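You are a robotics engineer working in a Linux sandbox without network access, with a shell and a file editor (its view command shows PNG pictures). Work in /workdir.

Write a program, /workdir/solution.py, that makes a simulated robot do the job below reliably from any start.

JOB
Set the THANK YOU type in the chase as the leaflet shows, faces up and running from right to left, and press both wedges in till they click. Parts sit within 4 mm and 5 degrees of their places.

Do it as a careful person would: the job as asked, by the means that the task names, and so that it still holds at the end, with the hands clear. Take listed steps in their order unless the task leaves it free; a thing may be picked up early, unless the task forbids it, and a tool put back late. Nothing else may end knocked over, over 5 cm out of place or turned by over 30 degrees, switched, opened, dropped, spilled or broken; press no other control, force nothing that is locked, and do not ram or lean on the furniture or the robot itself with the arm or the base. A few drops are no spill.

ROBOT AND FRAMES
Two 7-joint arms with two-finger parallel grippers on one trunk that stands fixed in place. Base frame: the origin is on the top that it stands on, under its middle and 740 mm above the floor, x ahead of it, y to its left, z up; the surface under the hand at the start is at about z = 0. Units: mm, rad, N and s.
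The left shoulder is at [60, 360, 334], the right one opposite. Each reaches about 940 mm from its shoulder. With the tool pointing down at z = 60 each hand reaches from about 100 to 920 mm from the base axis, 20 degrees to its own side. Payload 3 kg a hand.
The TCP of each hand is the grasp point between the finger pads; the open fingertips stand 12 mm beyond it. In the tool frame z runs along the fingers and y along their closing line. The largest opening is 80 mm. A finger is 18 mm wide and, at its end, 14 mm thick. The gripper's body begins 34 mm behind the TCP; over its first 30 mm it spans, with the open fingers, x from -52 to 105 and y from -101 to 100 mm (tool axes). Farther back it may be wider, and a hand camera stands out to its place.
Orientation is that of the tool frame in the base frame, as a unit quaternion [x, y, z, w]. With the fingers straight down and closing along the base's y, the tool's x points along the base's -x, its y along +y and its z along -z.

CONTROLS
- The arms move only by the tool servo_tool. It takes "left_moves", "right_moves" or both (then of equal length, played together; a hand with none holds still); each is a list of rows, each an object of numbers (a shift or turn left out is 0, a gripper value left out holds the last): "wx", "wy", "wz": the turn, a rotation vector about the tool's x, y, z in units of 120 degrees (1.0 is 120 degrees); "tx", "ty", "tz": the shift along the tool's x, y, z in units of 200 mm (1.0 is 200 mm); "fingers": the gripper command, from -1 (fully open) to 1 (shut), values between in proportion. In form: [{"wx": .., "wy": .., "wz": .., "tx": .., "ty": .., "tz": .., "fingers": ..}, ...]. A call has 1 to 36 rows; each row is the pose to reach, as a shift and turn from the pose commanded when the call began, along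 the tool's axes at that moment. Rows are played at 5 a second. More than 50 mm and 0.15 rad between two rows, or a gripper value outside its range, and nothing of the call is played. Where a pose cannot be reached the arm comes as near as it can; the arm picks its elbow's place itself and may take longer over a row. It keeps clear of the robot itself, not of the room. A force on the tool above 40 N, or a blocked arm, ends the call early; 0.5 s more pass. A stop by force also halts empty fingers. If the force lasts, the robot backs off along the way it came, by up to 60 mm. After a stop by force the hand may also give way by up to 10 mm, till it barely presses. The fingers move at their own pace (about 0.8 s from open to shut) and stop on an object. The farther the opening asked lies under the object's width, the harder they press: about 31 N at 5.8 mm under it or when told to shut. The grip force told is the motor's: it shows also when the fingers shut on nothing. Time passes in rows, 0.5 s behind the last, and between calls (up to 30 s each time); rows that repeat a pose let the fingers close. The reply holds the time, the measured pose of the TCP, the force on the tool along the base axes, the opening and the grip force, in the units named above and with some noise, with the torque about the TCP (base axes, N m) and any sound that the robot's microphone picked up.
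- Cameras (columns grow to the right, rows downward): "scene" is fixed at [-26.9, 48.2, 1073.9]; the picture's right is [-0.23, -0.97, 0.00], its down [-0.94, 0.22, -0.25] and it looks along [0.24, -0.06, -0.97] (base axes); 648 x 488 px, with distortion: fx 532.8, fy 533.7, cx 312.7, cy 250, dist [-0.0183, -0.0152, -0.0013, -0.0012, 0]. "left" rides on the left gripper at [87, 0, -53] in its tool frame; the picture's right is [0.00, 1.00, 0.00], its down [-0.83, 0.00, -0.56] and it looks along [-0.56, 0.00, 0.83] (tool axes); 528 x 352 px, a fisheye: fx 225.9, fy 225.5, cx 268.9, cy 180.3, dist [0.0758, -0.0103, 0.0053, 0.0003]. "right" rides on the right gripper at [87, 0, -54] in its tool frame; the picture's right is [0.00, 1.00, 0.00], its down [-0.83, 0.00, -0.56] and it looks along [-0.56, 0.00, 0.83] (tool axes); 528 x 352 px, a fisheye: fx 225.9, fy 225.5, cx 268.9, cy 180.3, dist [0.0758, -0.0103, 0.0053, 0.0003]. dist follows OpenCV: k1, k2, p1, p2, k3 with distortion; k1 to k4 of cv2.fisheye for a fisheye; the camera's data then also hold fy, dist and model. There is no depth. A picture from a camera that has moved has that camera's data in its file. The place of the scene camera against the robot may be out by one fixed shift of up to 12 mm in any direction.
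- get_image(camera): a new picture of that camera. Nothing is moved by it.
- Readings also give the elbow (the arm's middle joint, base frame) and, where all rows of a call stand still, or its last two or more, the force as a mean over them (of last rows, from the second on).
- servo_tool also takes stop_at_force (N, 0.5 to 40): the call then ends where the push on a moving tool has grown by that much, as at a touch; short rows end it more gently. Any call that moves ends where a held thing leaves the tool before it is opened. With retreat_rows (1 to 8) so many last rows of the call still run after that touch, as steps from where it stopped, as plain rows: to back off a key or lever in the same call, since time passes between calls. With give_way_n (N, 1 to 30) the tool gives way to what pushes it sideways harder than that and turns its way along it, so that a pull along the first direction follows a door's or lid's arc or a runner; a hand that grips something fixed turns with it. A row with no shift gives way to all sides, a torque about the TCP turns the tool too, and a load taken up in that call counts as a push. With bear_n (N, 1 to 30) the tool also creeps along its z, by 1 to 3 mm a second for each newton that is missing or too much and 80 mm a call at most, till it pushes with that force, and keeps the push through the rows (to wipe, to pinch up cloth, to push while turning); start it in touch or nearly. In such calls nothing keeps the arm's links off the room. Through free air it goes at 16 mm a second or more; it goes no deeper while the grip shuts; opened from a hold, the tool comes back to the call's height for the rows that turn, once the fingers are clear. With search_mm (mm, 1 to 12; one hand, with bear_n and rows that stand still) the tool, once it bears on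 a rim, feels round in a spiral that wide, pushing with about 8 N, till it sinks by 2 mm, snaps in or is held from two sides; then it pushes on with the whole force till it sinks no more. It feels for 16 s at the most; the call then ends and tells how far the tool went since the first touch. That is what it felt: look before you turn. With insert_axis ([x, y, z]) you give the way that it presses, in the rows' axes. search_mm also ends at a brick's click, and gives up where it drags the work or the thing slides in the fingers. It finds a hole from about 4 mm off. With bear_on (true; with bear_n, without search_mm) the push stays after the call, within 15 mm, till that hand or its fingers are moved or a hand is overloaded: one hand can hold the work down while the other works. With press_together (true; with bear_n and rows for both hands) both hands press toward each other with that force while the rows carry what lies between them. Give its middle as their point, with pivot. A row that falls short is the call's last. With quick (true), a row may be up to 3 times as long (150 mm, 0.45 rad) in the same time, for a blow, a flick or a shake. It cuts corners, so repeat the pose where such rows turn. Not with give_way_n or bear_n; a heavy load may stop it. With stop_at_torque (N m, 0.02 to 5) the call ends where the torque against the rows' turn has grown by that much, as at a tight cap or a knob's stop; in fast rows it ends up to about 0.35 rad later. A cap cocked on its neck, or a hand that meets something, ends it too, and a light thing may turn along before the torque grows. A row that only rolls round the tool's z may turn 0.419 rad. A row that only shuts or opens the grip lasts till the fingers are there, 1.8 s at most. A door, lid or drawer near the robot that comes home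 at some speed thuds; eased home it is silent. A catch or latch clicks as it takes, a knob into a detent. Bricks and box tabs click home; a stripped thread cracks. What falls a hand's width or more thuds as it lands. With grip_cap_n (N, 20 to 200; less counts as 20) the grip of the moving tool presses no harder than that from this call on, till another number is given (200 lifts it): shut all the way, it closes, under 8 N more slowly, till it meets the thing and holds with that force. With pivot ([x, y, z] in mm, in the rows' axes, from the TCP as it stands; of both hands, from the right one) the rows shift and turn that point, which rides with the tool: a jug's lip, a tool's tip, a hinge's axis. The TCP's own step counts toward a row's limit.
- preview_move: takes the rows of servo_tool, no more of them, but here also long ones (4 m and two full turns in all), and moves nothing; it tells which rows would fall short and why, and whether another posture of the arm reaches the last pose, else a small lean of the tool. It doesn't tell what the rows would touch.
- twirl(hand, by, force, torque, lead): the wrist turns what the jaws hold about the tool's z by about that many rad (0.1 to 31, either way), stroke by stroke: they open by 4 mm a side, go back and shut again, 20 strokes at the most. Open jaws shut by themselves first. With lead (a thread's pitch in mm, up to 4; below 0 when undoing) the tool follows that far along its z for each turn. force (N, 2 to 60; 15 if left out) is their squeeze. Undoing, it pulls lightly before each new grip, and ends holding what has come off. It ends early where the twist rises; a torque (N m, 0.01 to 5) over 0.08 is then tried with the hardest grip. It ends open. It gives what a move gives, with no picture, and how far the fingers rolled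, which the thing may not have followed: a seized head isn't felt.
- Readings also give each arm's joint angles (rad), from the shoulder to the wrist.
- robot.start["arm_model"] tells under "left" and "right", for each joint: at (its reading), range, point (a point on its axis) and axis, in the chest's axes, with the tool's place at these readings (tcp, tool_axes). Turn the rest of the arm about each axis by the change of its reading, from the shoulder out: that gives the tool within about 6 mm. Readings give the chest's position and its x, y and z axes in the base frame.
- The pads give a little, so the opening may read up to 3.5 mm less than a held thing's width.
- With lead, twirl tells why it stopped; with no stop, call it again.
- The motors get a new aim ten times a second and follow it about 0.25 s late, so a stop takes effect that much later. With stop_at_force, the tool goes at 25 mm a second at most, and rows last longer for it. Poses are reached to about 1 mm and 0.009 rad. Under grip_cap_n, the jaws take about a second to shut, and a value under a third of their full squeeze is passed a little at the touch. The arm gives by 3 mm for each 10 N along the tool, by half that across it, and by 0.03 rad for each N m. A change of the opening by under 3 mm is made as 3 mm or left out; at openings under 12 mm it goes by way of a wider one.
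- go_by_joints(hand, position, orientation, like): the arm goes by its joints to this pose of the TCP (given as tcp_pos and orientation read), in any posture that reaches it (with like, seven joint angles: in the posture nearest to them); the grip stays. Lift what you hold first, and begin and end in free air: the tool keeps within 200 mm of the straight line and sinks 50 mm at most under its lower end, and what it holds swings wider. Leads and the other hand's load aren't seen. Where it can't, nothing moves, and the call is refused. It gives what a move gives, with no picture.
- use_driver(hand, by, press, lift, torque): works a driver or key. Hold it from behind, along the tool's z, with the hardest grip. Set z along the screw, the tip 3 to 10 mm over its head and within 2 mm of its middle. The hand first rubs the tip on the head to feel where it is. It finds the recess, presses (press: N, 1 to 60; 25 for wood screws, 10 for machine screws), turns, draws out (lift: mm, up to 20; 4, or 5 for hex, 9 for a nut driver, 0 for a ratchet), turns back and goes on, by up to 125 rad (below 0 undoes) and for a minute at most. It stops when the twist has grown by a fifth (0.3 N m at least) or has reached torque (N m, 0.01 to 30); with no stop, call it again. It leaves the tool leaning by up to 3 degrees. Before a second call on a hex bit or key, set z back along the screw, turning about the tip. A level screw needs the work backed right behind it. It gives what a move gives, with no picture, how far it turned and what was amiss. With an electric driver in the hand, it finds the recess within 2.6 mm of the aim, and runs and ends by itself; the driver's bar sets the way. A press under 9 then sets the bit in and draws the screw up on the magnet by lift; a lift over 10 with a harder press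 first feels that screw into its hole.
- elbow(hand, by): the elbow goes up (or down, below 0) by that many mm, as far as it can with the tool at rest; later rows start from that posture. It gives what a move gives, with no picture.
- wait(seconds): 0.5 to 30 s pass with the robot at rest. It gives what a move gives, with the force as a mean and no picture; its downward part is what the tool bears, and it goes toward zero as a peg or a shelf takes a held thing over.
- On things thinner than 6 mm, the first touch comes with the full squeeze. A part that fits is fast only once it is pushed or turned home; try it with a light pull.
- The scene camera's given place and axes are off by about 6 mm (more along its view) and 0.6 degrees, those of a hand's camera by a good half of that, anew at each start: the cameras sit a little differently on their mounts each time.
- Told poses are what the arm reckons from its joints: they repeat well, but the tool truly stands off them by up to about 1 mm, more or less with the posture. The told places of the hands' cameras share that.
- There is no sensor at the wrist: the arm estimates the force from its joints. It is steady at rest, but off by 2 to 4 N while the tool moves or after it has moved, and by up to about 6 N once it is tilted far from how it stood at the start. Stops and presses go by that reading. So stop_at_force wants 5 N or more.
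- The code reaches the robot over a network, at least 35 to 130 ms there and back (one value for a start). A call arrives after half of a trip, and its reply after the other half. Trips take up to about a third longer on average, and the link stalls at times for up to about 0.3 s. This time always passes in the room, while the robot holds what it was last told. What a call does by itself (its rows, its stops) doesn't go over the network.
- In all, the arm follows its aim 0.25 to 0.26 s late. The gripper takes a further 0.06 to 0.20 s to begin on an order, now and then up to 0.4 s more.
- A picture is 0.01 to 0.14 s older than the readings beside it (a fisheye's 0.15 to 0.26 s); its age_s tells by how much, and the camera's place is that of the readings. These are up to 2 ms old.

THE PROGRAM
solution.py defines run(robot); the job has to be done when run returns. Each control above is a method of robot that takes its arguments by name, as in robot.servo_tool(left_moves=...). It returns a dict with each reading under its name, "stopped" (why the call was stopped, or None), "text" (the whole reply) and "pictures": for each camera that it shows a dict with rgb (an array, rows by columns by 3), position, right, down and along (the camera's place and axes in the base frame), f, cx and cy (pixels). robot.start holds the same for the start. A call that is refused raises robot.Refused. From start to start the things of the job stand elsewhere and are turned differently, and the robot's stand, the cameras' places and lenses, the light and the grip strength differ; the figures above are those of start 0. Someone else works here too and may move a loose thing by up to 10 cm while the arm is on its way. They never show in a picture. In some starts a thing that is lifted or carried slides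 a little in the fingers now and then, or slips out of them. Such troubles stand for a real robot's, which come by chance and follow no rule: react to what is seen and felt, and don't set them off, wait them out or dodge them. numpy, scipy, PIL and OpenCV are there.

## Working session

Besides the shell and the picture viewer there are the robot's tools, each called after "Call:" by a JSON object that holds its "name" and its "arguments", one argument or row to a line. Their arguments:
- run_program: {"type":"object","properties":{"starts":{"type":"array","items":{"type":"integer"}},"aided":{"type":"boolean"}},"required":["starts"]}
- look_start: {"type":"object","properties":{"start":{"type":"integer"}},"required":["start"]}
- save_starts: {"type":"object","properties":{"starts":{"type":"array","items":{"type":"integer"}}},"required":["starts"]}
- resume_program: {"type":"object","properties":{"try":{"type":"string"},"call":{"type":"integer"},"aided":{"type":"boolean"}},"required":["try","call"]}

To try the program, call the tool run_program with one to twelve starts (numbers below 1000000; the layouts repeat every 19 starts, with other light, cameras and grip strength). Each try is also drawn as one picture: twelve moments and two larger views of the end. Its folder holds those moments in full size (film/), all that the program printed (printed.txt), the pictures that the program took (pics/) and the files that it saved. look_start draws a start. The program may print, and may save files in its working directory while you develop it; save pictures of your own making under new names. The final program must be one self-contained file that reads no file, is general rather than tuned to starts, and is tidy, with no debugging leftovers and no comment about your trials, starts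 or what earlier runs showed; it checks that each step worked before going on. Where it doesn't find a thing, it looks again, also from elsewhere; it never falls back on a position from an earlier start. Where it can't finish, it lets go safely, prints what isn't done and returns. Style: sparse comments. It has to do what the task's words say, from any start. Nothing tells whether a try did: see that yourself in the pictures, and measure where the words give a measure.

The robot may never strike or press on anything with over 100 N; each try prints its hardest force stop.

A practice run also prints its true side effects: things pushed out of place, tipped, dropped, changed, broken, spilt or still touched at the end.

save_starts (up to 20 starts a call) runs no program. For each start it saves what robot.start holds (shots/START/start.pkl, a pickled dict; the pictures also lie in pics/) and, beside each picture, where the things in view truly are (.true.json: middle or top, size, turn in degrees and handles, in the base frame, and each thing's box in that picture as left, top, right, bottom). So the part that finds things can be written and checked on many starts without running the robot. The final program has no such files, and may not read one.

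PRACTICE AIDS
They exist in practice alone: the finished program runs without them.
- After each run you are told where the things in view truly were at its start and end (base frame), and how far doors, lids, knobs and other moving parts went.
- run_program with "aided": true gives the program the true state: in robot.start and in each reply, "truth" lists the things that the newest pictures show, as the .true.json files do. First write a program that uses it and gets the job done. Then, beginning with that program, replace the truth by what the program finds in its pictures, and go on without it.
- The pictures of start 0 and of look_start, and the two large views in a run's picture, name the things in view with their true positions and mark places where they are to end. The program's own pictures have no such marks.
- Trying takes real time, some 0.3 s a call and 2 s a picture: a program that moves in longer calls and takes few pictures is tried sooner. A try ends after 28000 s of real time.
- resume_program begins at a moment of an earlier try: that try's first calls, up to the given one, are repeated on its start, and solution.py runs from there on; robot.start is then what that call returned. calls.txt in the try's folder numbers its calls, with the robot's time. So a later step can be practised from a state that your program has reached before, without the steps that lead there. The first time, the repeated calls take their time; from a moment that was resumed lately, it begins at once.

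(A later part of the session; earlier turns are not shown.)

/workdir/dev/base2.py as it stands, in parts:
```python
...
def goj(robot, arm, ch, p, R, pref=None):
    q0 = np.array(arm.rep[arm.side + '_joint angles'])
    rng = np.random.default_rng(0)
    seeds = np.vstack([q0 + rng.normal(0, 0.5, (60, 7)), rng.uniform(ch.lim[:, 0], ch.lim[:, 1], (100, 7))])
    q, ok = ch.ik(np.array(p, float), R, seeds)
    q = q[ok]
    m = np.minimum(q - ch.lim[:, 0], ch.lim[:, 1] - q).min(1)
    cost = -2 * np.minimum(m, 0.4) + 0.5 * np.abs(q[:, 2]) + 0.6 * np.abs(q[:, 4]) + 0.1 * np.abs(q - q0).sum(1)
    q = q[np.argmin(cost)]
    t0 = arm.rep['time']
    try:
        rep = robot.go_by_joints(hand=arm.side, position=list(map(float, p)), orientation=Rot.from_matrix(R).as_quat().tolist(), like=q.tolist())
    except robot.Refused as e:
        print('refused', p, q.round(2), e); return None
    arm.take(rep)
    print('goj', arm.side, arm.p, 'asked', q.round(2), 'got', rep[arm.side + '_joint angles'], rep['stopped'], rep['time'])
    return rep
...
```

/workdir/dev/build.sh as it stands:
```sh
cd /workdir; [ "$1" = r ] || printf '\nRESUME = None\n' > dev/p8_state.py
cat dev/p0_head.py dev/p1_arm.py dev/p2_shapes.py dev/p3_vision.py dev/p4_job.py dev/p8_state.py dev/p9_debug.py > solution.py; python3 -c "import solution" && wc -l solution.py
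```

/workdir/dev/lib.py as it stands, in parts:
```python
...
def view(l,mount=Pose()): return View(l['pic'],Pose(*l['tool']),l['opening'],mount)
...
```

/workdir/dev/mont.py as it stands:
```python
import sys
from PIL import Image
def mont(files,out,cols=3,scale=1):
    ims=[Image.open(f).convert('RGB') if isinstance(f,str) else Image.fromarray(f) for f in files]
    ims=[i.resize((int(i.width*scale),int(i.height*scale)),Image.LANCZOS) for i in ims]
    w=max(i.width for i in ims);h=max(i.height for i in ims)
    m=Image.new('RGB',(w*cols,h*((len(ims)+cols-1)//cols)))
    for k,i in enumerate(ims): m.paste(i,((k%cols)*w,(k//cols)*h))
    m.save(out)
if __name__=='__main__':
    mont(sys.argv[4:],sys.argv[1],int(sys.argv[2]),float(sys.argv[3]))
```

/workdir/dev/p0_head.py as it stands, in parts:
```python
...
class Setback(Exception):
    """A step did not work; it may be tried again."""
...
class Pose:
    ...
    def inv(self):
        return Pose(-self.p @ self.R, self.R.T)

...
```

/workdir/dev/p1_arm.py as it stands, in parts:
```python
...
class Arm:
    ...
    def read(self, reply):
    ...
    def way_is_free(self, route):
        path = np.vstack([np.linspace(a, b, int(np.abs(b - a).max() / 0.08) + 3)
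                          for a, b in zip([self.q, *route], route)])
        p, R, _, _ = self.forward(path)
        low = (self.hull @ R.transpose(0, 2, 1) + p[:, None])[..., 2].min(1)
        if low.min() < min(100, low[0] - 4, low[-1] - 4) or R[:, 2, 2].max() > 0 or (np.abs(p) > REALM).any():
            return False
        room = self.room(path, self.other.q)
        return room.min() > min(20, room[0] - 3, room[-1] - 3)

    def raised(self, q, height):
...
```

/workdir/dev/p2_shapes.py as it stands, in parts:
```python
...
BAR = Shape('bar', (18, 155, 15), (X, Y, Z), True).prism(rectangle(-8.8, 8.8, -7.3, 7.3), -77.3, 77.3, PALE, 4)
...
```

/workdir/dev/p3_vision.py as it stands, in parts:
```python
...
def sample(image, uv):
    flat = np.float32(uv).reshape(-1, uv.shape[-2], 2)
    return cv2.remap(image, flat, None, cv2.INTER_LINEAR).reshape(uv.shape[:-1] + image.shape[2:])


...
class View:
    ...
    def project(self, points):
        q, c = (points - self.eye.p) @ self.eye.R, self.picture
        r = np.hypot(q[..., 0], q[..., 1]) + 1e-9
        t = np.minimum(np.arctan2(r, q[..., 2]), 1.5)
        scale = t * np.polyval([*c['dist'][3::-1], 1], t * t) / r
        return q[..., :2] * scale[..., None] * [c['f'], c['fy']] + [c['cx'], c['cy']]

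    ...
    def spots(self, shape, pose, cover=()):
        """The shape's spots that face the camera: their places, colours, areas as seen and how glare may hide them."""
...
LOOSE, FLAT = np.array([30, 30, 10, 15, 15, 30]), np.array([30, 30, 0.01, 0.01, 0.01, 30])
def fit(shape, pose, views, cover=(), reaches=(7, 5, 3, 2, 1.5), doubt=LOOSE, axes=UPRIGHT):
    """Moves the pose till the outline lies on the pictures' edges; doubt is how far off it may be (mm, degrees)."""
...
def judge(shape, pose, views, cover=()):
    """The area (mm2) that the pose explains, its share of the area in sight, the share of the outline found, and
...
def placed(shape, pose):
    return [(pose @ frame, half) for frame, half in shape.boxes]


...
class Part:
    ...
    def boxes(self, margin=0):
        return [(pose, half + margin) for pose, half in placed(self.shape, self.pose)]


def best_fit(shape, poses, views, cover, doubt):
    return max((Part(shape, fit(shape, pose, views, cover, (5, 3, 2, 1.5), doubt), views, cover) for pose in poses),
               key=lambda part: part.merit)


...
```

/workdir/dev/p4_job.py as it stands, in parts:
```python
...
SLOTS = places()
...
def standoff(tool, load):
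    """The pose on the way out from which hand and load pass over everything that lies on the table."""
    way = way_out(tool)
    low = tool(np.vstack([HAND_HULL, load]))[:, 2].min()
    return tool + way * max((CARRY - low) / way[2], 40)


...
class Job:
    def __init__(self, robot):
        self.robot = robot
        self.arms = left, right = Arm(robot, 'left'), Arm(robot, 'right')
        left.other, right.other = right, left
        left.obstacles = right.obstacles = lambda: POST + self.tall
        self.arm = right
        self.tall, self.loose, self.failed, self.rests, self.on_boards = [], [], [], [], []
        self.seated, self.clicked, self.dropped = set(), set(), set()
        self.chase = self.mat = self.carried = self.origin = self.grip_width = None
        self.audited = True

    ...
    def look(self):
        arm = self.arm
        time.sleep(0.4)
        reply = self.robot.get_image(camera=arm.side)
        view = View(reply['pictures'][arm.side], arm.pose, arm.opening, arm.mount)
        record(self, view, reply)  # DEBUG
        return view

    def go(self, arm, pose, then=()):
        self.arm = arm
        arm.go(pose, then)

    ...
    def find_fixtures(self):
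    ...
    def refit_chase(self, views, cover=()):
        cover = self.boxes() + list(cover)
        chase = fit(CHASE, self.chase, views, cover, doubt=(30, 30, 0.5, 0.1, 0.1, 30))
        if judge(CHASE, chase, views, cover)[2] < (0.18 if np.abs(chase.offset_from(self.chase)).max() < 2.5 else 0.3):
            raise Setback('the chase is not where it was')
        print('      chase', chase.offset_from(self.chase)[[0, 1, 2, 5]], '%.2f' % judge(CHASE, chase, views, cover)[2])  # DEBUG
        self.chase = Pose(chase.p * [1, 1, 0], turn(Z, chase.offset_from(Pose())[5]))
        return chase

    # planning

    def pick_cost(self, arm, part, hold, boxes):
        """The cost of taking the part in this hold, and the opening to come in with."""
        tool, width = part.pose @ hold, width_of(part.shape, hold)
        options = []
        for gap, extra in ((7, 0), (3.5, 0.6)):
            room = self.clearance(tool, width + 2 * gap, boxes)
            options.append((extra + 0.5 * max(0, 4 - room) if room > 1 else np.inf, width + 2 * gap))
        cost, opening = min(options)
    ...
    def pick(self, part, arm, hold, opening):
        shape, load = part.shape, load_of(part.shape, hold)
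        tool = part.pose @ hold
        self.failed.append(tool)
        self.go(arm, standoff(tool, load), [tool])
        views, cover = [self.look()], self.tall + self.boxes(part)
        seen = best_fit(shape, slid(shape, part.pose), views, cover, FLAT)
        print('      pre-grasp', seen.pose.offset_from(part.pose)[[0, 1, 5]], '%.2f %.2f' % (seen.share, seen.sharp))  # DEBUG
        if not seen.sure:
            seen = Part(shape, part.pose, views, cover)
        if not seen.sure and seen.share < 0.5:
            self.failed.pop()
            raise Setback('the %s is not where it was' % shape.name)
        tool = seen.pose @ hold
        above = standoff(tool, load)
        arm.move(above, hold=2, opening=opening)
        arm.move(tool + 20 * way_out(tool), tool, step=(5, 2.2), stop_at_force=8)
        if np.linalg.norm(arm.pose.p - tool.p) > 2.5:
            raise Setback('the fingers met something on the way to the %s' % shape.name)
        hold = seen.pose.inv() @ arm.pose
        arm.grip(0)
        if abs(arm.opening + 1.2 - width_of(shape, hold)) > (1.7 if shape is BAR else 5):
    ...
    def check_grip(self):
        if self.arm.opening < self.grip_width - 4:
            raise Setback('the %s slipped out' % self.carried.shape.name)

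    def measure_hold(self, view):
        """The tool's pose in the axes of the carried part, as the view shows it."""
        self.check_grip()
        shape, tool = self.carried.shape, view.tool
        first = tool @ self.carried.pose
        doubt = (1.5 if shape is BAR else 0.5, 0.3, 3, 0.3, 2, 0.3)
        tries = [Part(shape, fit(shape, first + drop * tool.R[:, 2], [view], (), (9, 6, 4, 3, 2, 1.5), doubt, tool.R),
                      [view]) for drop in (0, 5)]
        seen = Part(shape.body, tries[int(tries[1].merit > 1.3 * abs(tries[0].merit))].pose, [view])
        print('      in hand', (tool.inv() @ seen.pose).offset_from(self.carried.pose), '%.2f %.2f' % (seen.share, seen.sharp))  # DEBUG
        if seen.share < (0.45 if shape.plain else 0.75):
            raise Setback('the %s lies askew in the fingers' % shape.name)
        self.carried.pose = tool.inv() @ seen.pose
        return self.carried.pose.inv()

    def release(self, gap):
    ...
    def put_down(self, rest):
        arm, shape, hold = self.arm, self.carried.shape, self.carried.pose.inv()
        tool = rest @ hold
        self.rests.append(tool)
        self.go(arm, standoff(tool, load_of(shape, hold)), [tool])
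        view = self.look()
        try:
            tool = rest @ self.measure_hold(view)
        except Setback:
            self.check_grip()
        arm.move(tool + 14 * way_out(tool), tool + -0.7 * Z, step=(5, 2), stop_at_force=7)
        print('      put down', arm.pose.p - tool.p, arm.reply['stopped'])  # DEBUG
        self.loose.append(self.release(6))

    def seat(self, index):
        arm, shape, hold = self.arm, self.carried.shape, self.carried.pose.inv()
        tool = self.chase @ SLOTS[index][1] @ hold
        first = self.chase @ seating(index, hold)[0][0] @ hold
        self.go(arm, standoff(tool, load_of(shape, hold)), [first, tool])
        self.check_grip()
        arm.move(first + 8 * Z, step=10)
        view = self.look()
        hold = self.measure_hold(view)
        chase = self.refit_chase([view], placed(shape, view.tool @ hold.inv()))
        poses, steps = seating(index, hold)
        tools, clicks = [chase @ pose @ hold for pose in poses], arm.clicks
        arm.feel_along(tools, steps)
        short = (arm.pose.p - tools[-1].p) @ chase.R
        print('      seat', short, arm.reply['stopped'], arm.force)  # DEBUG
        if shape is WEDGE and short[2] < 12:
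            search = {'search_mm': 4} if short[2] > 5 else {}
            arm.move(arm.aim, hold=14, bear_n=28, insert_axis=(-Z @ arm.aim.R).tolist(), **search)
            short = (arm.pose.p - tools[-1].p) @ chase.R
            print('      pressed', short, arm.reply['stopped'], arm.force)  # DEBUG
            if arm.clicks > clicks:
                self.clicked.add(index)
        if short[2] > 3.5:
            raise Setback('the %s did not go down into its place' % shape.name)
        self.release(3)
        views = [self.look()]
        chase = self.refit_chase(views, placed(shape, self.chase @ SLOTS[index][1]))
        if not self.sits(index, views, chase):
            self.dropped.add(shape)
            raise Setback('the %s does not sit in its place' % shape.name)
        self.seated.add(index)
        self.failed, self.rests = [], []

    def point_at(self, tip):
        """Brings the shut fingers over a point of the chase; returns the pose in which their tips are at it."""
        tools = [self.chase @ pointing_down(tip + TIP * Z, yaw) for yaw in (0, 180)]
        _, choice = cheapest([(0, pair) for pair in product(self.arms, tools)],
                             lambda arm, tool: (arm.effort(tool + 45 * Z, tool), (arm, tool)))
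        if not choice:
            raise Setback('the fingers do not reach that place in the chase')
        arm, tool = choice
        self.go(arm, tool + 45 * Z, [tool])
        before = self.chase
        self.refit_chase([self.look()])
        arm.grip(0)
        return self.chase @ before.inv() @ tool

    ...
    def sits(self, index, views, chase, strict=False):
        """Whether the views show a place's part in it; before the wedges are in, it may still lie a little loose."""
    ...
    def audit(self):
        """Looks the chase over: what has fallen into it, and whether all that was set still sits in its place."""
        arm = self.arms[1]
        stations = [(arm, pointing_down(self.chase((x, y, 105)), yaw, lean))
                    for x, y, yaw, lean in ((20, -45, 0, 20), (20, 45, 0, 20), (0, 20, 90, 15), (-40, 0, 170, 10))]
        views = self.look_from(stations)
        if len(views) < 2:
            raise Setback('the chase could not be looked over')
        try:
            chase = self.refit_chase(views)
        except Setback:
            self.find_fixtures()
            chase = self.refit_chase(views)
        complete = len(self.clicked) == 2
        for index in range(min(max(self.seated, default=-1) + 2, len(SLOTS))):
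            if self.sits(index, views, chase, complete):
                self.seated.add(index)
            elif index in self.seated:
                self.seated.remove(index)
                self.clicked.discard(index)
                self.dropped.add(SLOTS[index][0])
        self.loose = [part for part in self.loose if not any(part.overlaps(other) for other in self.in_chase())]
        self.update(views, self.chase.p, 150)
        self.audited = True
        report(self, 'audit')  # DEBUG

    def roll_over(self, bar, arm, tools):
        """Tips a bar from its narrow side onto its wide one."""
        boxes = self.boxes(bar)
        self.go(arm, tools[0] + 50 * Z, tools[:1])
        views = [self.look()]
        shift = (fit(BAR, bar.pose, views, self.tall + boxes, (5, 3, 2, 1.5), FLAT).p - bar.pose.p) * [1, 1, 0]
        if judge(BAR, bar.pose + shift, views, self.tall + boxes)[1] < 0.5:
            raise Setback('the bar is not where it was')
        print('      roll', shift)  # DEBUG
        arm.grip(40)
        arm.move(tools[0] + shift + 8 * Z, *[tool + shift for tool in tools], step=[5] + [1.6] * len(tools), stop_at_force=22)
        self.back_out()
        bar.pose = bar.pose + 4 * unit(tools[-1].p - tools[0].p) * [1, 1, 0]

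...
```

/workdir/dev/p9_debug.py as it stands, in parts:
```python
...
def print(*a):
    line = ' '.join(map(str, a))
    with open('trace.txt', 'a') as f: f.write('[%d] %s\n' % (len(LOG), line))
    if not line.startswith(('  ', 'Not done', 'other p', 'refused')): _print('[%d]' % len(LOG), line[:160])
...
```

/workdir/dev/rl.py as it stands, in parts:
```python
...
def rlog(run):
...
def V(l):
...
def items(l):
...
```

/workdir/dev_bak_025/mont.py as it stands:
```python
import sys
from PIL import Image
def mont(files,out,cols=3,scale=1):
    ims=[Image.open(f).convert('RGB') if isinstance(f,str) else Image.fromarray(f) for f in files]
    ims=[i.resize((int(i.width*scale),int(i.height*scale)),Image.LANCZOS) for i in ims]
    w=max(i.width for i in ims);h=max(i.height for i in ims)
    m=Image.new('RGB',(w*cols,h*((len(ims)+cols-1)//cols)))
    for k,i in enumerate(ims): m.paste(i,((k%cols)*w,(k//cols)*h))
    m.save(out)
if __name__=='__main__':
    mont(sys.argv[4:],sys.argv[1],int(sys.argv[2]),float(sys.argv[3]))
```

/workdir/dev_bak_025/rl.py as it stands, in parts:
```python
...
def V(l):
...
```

```bash
cd /workdir && grep -v "chase \[" runs/026_start17/trace.txt | cut -c1-200 | awk 'NR<22 || (NR>48 && NR<62)'; python3 dev/rl.py 026_start17 1.5 49 49p; cat dev/t21.out
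```

```text
[14]   survey [0, 1, 2, 3, 4] heart(352,194) wedge(278,-226) flower(276,195) wedge(296,-278) U(182,182) bar(354,-320) Y(448,266) O(410,72) bar(355,-66)
[16]     seen bar [355.2 -65.8  20.9] yaw -90 tilt 4 0.99 0.78 rival 0.75 2 | true spacer bar [-0.8  0.2 -0.1] yaw 90 tilt 5
[21]       sits T [-0.1 -0.7  0.4 -2.1  0.1 -0.4] 0.78 0.41 0.82
[21]       sits H [ 0.  -0.   0.7 -1.2 -0.6 -0.5] 0.72 0.38 0.77
[21]       sits A [ 0.1  0.4  0.7 -0.7 -0.3 -0.6] 0.76 0.44 0.84
[21]       sits N [ 0.1  0.5  0.8 -1.3  0.3 -0.4] 0.65 0.37 0.77
[21]       sits K [ 0.1  1.8  0.3 -2.1 -0.1 -0.1] 0.63 0.41 0.77
[21]       sits bar [-2.7  0.3  0.5 -0.2 -0.8  0.1] 0.98 0.71 0.70
[21]   audit [0, 1, 2, 3, 4, 5] heart(352,194) wedge(278,-226) flower(276,195) wedge(296,-278) U(182,182) bar(354,-320) Y(448,266) O(411,72)
[23]     seen heart [352.8 195.1  20.5] yaw -90 tilt 0 0.73 0.75  2 | true heart ornament [-0.2  0.1  0.5] yaw -91 tilt 0
[23]     heart set 0.5 
[24]       pre-grasp [-0.9  0.1 -0.5] 0.81 0.76
[25]       in hand [-0.   0.4 -0.1 -0.   0.2  0.1] 1.00 0.40
[25]       seat [-0.3  0.4 -0.3] None [ 0.4  1.1 -0.9]
[26]       sits heart [-0.5  0.5  0.3 -0.2 -0.5  0.6] 0.79 0.60 0.70
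[28]     seen Y [448.4 265.5  20. ] yaw -39 tilt 1 0.73 0.53 rival 0.76 2 | true letter y block [-0.6 -0.5 -0. ] yaw -39 tilt 0
[28]     Y set 0.7 
[29]       pre-grasp [ 0.7  0.1 -0.6] 0.78 0.56
[30]       in hand [-0.4  0.3 -0.9 -0.1 -0.5  0. ] 1.00 0.27
[30]       seat [-0.2  0.3  0. ] None [-2.2  0.2  4.2]
[31]       sits Y [-0.3  1.5  0.1  0.2 -0.4  2. ] 0.64 0.43 0.85
[54]     bar set 0.1 
[55]       pre-grasp [ 0.8 -0.4  1. ] 0.19 0.30
[55] Setback: the bar is not where it was
[57]     seen bar [ 355.2 -320.3   15.5] yaw -89 tilt 0 0.91 0.82 rival 0.82 2 | true spacer bar [ 0.2 -0.3 -0.5] yaw -90 tilt 0
[57]     bar set 0.0 
[58]       pre-grasp [ 0.9 -0.2  1.1] 0.19 0.26
[58] Setback: the bar is not where it was
[60]     seen bar [ 354.8 -320.1   15.5] yaw -89 tilt 0 0.90 0.87 rival 0.68 2 | true spacer bar [-0.2 -0.1 -0.5] yaw -90 tilt 0
[60]     bar set 0.0 
[61]       pre-grasp [ 1.6 -1.5  1.2] 0.22 0.25
[61] Setback: the bar is not where it was
[63]     seen bar [ 355.1 -320.2   15.5] yaw -89 tilt 0 0.91 0.83 rival 0.80 2 | true spacer bar [ 0.1 -0.2 -0.5] yaw -90 tilt 0
[63]     bar set 0.0 
wedge (146,115)t1 r4.0 (406,76)t0 SET 1.6 1s
wedge (255,34)t1 r4.5 (334,188)t0 SET 1.9 2s
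flower (218,8)t1 r4.0 (382,181)t0 SET 0.8 1s
bar (266,-430)t0 r5.6 (382,181)t0 SET 0.8 3s
wedge (192,-17)t1 l5.9 (161,-168)t1 r4.2 (406,76)t0 SET 1.6 6s
wedge (279,137)t1 r5.8 (334,188)t0 SET 1.9 17s
flower (301,-334)t1 r4.5 (382,181)t0 SET 0.9 3s
bar (333,0)t1 l6.5 (161,-168)t1 ROLL 4s
wedge (105,-165)t1 l6.4 (161,-168)t1 r4.2 (406,76)t0 SET 1.6 12s
wedge (114,-90)t1 l6.7 (357,50)t1 l4.2 (406,76)t0 SET 1.0 21s
flower (191,42)t1 l3.6 (406,76)t0 SET 0.0 2s
bar (164,17)t1 l6.5 (161,-168)t1 ROLL 4s
wedge (423,57)t1 r3.6 (334,188)t0 SET 1.9 3s
wedge (274,-336)t1 l5.7 (406,76)t1 r4.2 (334,188)t0 SET 1.9 9s
flower (370,39)t2 r4.5 (334,188)t1 r3.1 (406,76)t0 SET 0.6 22s
bar (412,73)t0 r6.8 (382,181)t0 SET 0.8 11s
wedge (389,-378)t0 r3.1 (382,181)t0 SET 0.8 2s
wedge (114,33)t1 r7.9 (357,50)t1 r3.2 (334,188)t0 SET 1.9 9s
flower (244,-516)t1 r5.9 (357,50)t1 r3.2 (406,76)t0 SET 1.1 5s
bar (254,-449)t0 r5.5 (382,181)t0 SET 0.8 3s
wedge (428,-96)t1 r6.2 (382,181)t1 r3.5 (406,76)t0 SET 1.6 11s
wedge (362,-433)t1 r4.6 (334,188)t0 SET 1.9 2s
flower (417,-33)t0 r4.1 (357,50)t0 SET 0.6 12s
bar (392,10)t0 r8.1 (357,50)t0 SET 0.6 10s
wedge (120,-192)t1 r5.3 (334,188)t0 SET 1.9 2s
wedge (141,-180)t1 l6.5 (406,76)t1 r4.4 (334,188)t0 SET 1.9 28s
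flower (420,-436)t1 r4.2 (382,181)t1 l3.8 (357,50)t0 SET 0.0 3s
bar (168,142)t1 r8.4 (225,-40)t1 ROLL 24s
wedge (286,-508)t1 r4.1 (406,76)t0 SET 1.1 1s
wedge (262,-379)t1 r5.9 (334,188)t0 SET 1.9 7s
flower (208,149)t1 r4.3 (382,181)t1 r3.5 (382,181)t0 SET 0.8 2s
bar (100,-220)t1 l14.0 (129,-104)t1 ROLL 31s
wedge (241,10)t1 l3.4 (406,76)t0 SET 0.5 2s
wedge (425,-29)t1 l7.1 (161,-168)t1 r4.2 (406,76)t0 SET 1.6 36s
flower (395,-351)t0 SET 0.6 0s
bar (162,-67)t1 ROLL 0s
wedge (461,-416)t1 r5.8 (357,50)t1 r3.1 (334,188)t0 SET 1.9 8s
wedge (146,-39)t1 r6.0 (382,181)t1 l3.7 (406,76)t0 SET 1.0 9s
flower (419,108)t2 l3.3 (348,136)t1 l3.4 (357,50)t0 SET 0.0 9s
bar (323,-345)t0 SET 0.8 0s
wedge (128,-23)t1 l7.1 (357,50)t1 l3.5 (406,76)t0 SET 1.0 11s
wedge (326,-497)t1 r5.4 (357,50)t1 l4.0 (406,76)t0 SET 0.0 14s
flower (270,72)t0 SET 0.7 0s
bar (126,125)t0 SET 6.9 2s
wedge (134,-207)t1 l5.6 (357,50)t1 l5.2 (406,76)t0 SET 1.0 13s
wedge (404,7)t1 l5.0 (406,76)t0 SET 1.0 3s
flower (360,-410)t1 r3.7 (406,76)t0 SET 1.1 1s
bar (115,126)t1 r9.0 (225,-40)t1 ROLL 18s
wedge (226,-14)t1 r2.8 (406,76)t0 SET 1.6 4s
wedge (314,127)t1 r5.6 (334,188)t0 SET 1.9 2s
flower (331,-352)t1 r4.2 (382,181)t0 SET 0.8 1s
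bar (143,139)t0 SET 5.4 2s
wedge (112,-91)t0 SET 3.2 1s
wedge (314,19)t0 SET 1.1 0s
flower (411,-20)t1 l5.6 (406,76)t1 r3.7 (382,181)t0 SET 0.8 7s
bar (334,-388)t0 SET 0.8 0s
wedge (173,1)t2 r4.1 (382,181)t1 l3.9 (406,76)t0 SET 1.0 16s
wedge (158,-194)t1 l4.4 (406,76)t0 SET 0.0 3s
flower (284,-495)t1 r4.1 (406,76)t0 SET 1.6 1s
bar (137,127)t0 SET 5.6 2s
```

View /workdir/pics/b.png

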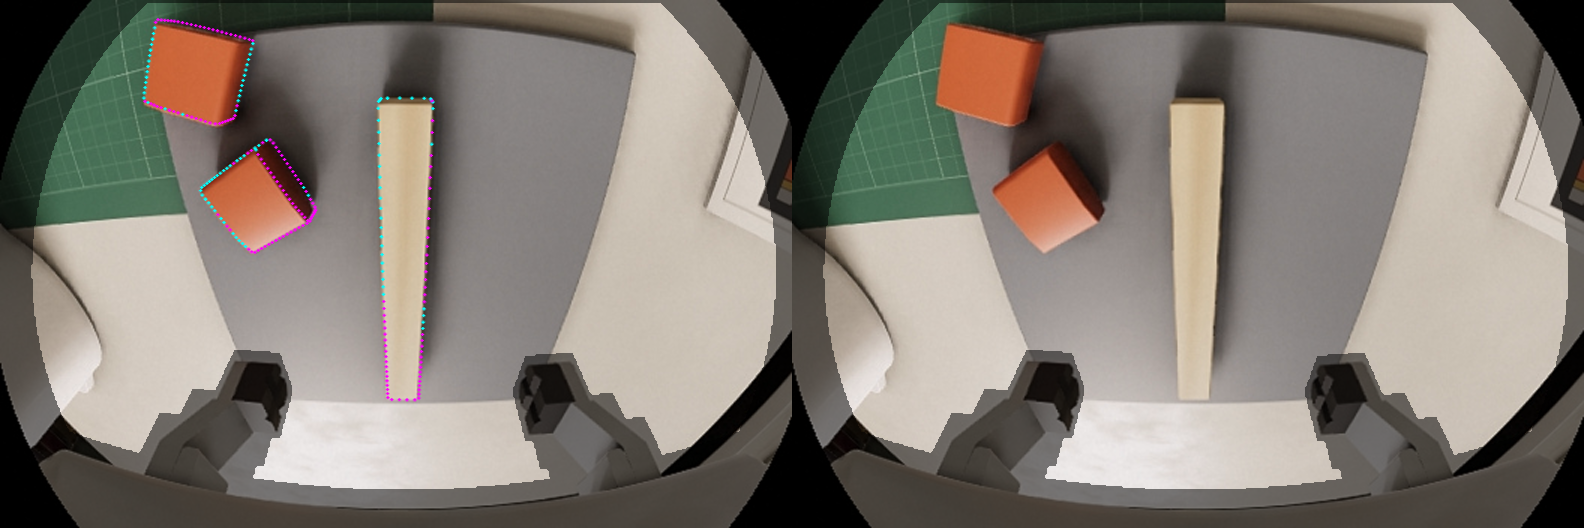

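```bash
cd /workdir && cat > dev/t27.py <<'EOF'
exec(open('dev/rl.py').read())
def raw(rgb):
    log = np.log(cv2.GaussianBlur(rgb, (0, 0), 0.6) + 6)
    u, v = log[..., 0] - log[..., 1], log[..., 1] - log[..., 2]
    grey = (np.abs(u) < 0.22) & (np.abs(v) < 0.22) & (rgb.max(-1) < 250) & (rgb.min(-1) > 25)
    white = grey & (log[..., 1] >= np.percentile(log[..., 1][grey], 55))
    return u,v,np.median(u[white]),np.median(v[white]),white
log=rlog('026_start17')
for n in (47,48,49):
    l=log[n-1]; v=V(l); u_,v_,u0,v0,w=raw(v.rgb)
    sh,pose=[(s,p) for s,p in items(l) if s is BAR and p.p[1]<-200][0]
    pts,_,_,_=v.spots(sh,pose); uv=v.project(pts); U,W=sample(u_,uv)-u0,sample(v_,uv)-v0
    print(n,'white',u0,v0,'hue',np.percentile(np.degrees(np.arctan2(W,U)),[10,50,90]),'tint',np.percentile(np.hypot(U,W),[10,50,90]),v.rgb[w].mean(0))
print(np.array([raw(V(l).rgb)[2:4] for l in log[:49] if l['side']=='right']).T)
print(np.array([raw(V(l).rgb)[2:4] for l in log[:49] if l['side']=='left']).T)
for p in ((150,330),(170,460),(300,250),(120,268),(230,268)): print(p,v.rgb[p],u_[p],v_[p])
EOF
python3 dev/t27.py
```

```text
47 white 0.043166637 0.048169136 hue [47.57 62.07 67.52] tint [0.13 0.18 0.31] [215.93 206.09 194.94]
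48 white 0.0447011 0.052103996 hue [53.24 61.2  67.78] tint [0.13 0.21 0.42] [200.44 191.07 180.44]
49 white 0.044072628 0.051905632 hue [59.68 66.08 69.26] tint [0.06 0.11 0.19] [209.6  200.18 189.07]
[[0.06 0.06 0.06 0.06 0.06 0.06 0.06 0.06 0.07 0.06 0.06 0.06 0.08 0.07 0.06 0.07 0.08 0.08 0.08 0.09 0.07 0.08 0.08 0.07 0.08 0.08 0.08 0.07 0.08 0.07 0.07]
 [0.06 0.06 0.05 0.05 0.05 0.06 0.06 0.06 0.07 0.06 0.06 0.06 0.08 0.06 0.06 0.07 0.08 0.07 0.08 0.09 0.07 0.1  0.1  0.07 0.07 0.07 0.08 0.07 0.08 0.06 0.06]]
[[0.06 0.06 0.05 0.06 0.05 0.05 0.05 0.05 0.05 0.05 0.05 0.07 0.05 0.05 0.05 0.04 0.04 0.04]
 [0.07 0.07 0.07 0.07 0.05 0.05 0.05 0.06 0.05 0.05 0.06 0.08 0.06 0.05 0.05 0.05 0.05 0.05]]
(150, 330) [137. 132. 131.] 0.035663605 0.009780884
(170, 460) [202. 193. 180.] 0.044148922 0.06742334
(300, 250) [229. 225. 224.] 0.018262386 0.0045895576
(120, 268) [203. 180. 148.] 0.11708927 0.19261074
(230, 268) [210. 193. 167.] 0.082966805 0.13585472
```

```bash
cd /workdir && cat > dev/ed.py <<'EOF'
def sub(path, old, new, n=1):
    s=open(path).read(); assert s.count(old)>=1, old; assert n!=1 or s.count(old)==1, ('multi',old); open(path,'w').write(s.replace(old,new))
H,A,S,V,J='dev/p0_head.py','dev/p1_arm.py','dev/p2_shapes.py','dev/p3_vision.py','dev/p4_job.py'
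EOF
python3 - <<'EOF'
exec(open('dev/ed.py').read())
sub(J,'''        self.seated, self.clicked, self.dropped = set(), set(), set()''','''        self.seated, self.clicked, self.dropped, self.vetoes = set(), set(), set(), set()''')
sub(J,'''    def go(self, arm''','''    def veto(self, reason):
        """Stops on one picture's word. Glare can mislead it, so when closer looks have led back here, touch decides."""
        self.vetoes ^= {reason}
        if reason in self.vetoes:
            raise Setback(reason)
        print('   waived:', reason)  # DEBUG

    def go(self, arm''')
sub(J,'''        cover = self.boxes() + list(cover)
        chase = fit(''','''        """The chase's pose as these views show it, if they do."""
        cover = self.boxes() + list(cover)
        chase = fit(''')
sub(J,'''            raise Setback('the chase is not where it was')
        print(''','''            return None
        print(''')
sub(J,'''    # planning
''','''    def check_chase(self, view, cover=()):
        chase = self.refit_chase([view], cover)
        if not chase:
            self.veto('the chase is not where it was')
        return chase or self.chase

    # planning
''')
sub(J,'''        self.failed.append(tool)
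        self.go(arm, standoff(tool, load), [tool])
''','''        self.go(arm, standoff(tool, load), [tool])
''')
sub(J,'''            self.failed.pop()
            raise Setback('the %s is not where it was' % shape.name)
''','''            self.veto('the %s is not where it was' % shape.name)
        self.failed.append(tool)
''')
sub(J,'''"""The tool's pose in the axes of the carried part, as the view shows it."""''','''"""Refits the carried part; returns whether the view shows it squarely in the fingers."""''')
sub(J,'''            raise Setback('the %s lies askew in the fingers' % shape.name)
        self.carried.pose = tool.inv() @ seen.pose
        return self.carried.pose.inv()
''','''            return False
        self.carried.pose = tool.inv() @ seen.pose
        return True
''')
sub(J,'''        view = self.look()
        try:
            tool = rest @ self.measure_hold(view)
        except Setback:
            self.check_grip()
''','''        self.measure_hold(self.look())
        tool = rest @ self.carried.pose.inv()
''')
sub(J,'''        hold = self.measure_hold(view)
        chase = self.refit_chase([view], placed(shape, view.tool @ hold.inv()))
''','''        if not self.measure_hold(view):
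            self.veto('the %s lies askew in the fingers' % shape.name)
        hold = self.carried.pose.inv()
        chase = self.check_chase(view, placed(shape, view.tool @ self.carried.pose))
''')
sub(J,'''        views = [self.look()]
        chase = self.refit_chase(views, placed(shape, self.chase @ SLOTS[index][1]))
        if not self.sits(index, views, chase):
''','''        view = self.look()
        chase = self.refit_chase([view], placed(shape, self.chase @ SLOTS[index][1]))
        if not chase or not self.sits(index, [view], chase):
''')
sub(J,"raise Setback('the %s does not sit in its place' % shape.name)","raise Setback('the %s is not seen to sit in its place' % shape.name)")
sub(J,'''        self.seated.add(index)
        self.failed, self.rests = [], []
''','''        self.seated.add(index)
        self.failed, self.rests, self.vetoes = [], [], set()
''')
sub(J,"        self.refit_chase([self.look()])\n","        self.check_chase(self.look())\n")
sub(J,'''        try:
            chase = self.refit_chase(views)
        except Setback:
            self.find_fixtures()
            chase = self.refit_chase(views)
''','''        chase = self.refit_chase(views)
        if not chase:
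            self.find_fixtures()
            chase = self.refit_chase(views) or self.chase
''')
sub(J,'''        shift = (fit(BAR, bar.pose, views, self.tall + boxes, (5, 3, 2, 1.5), FLAT).p - bar.pose.p) * [1, 1, 0]
        if judge(BAR, bar.pose + shift, views, self.tall + boxes)[1] < 0.5:
            raise Setback('the bar is not where it was')
''','''        seen = best_fit(BAR, [bar.pose], views, self.tall + boxes, FLAT)
        if seen.share < 0.5:
            self.veto('the bar is not where it was')
        shift = (seen.pose.p - bar.pose.p) * [1, 1, 0] * (seen.share >= 0.5)
''')
EOF
sh dev/build.sh
```

```text
1728 solution.py
```

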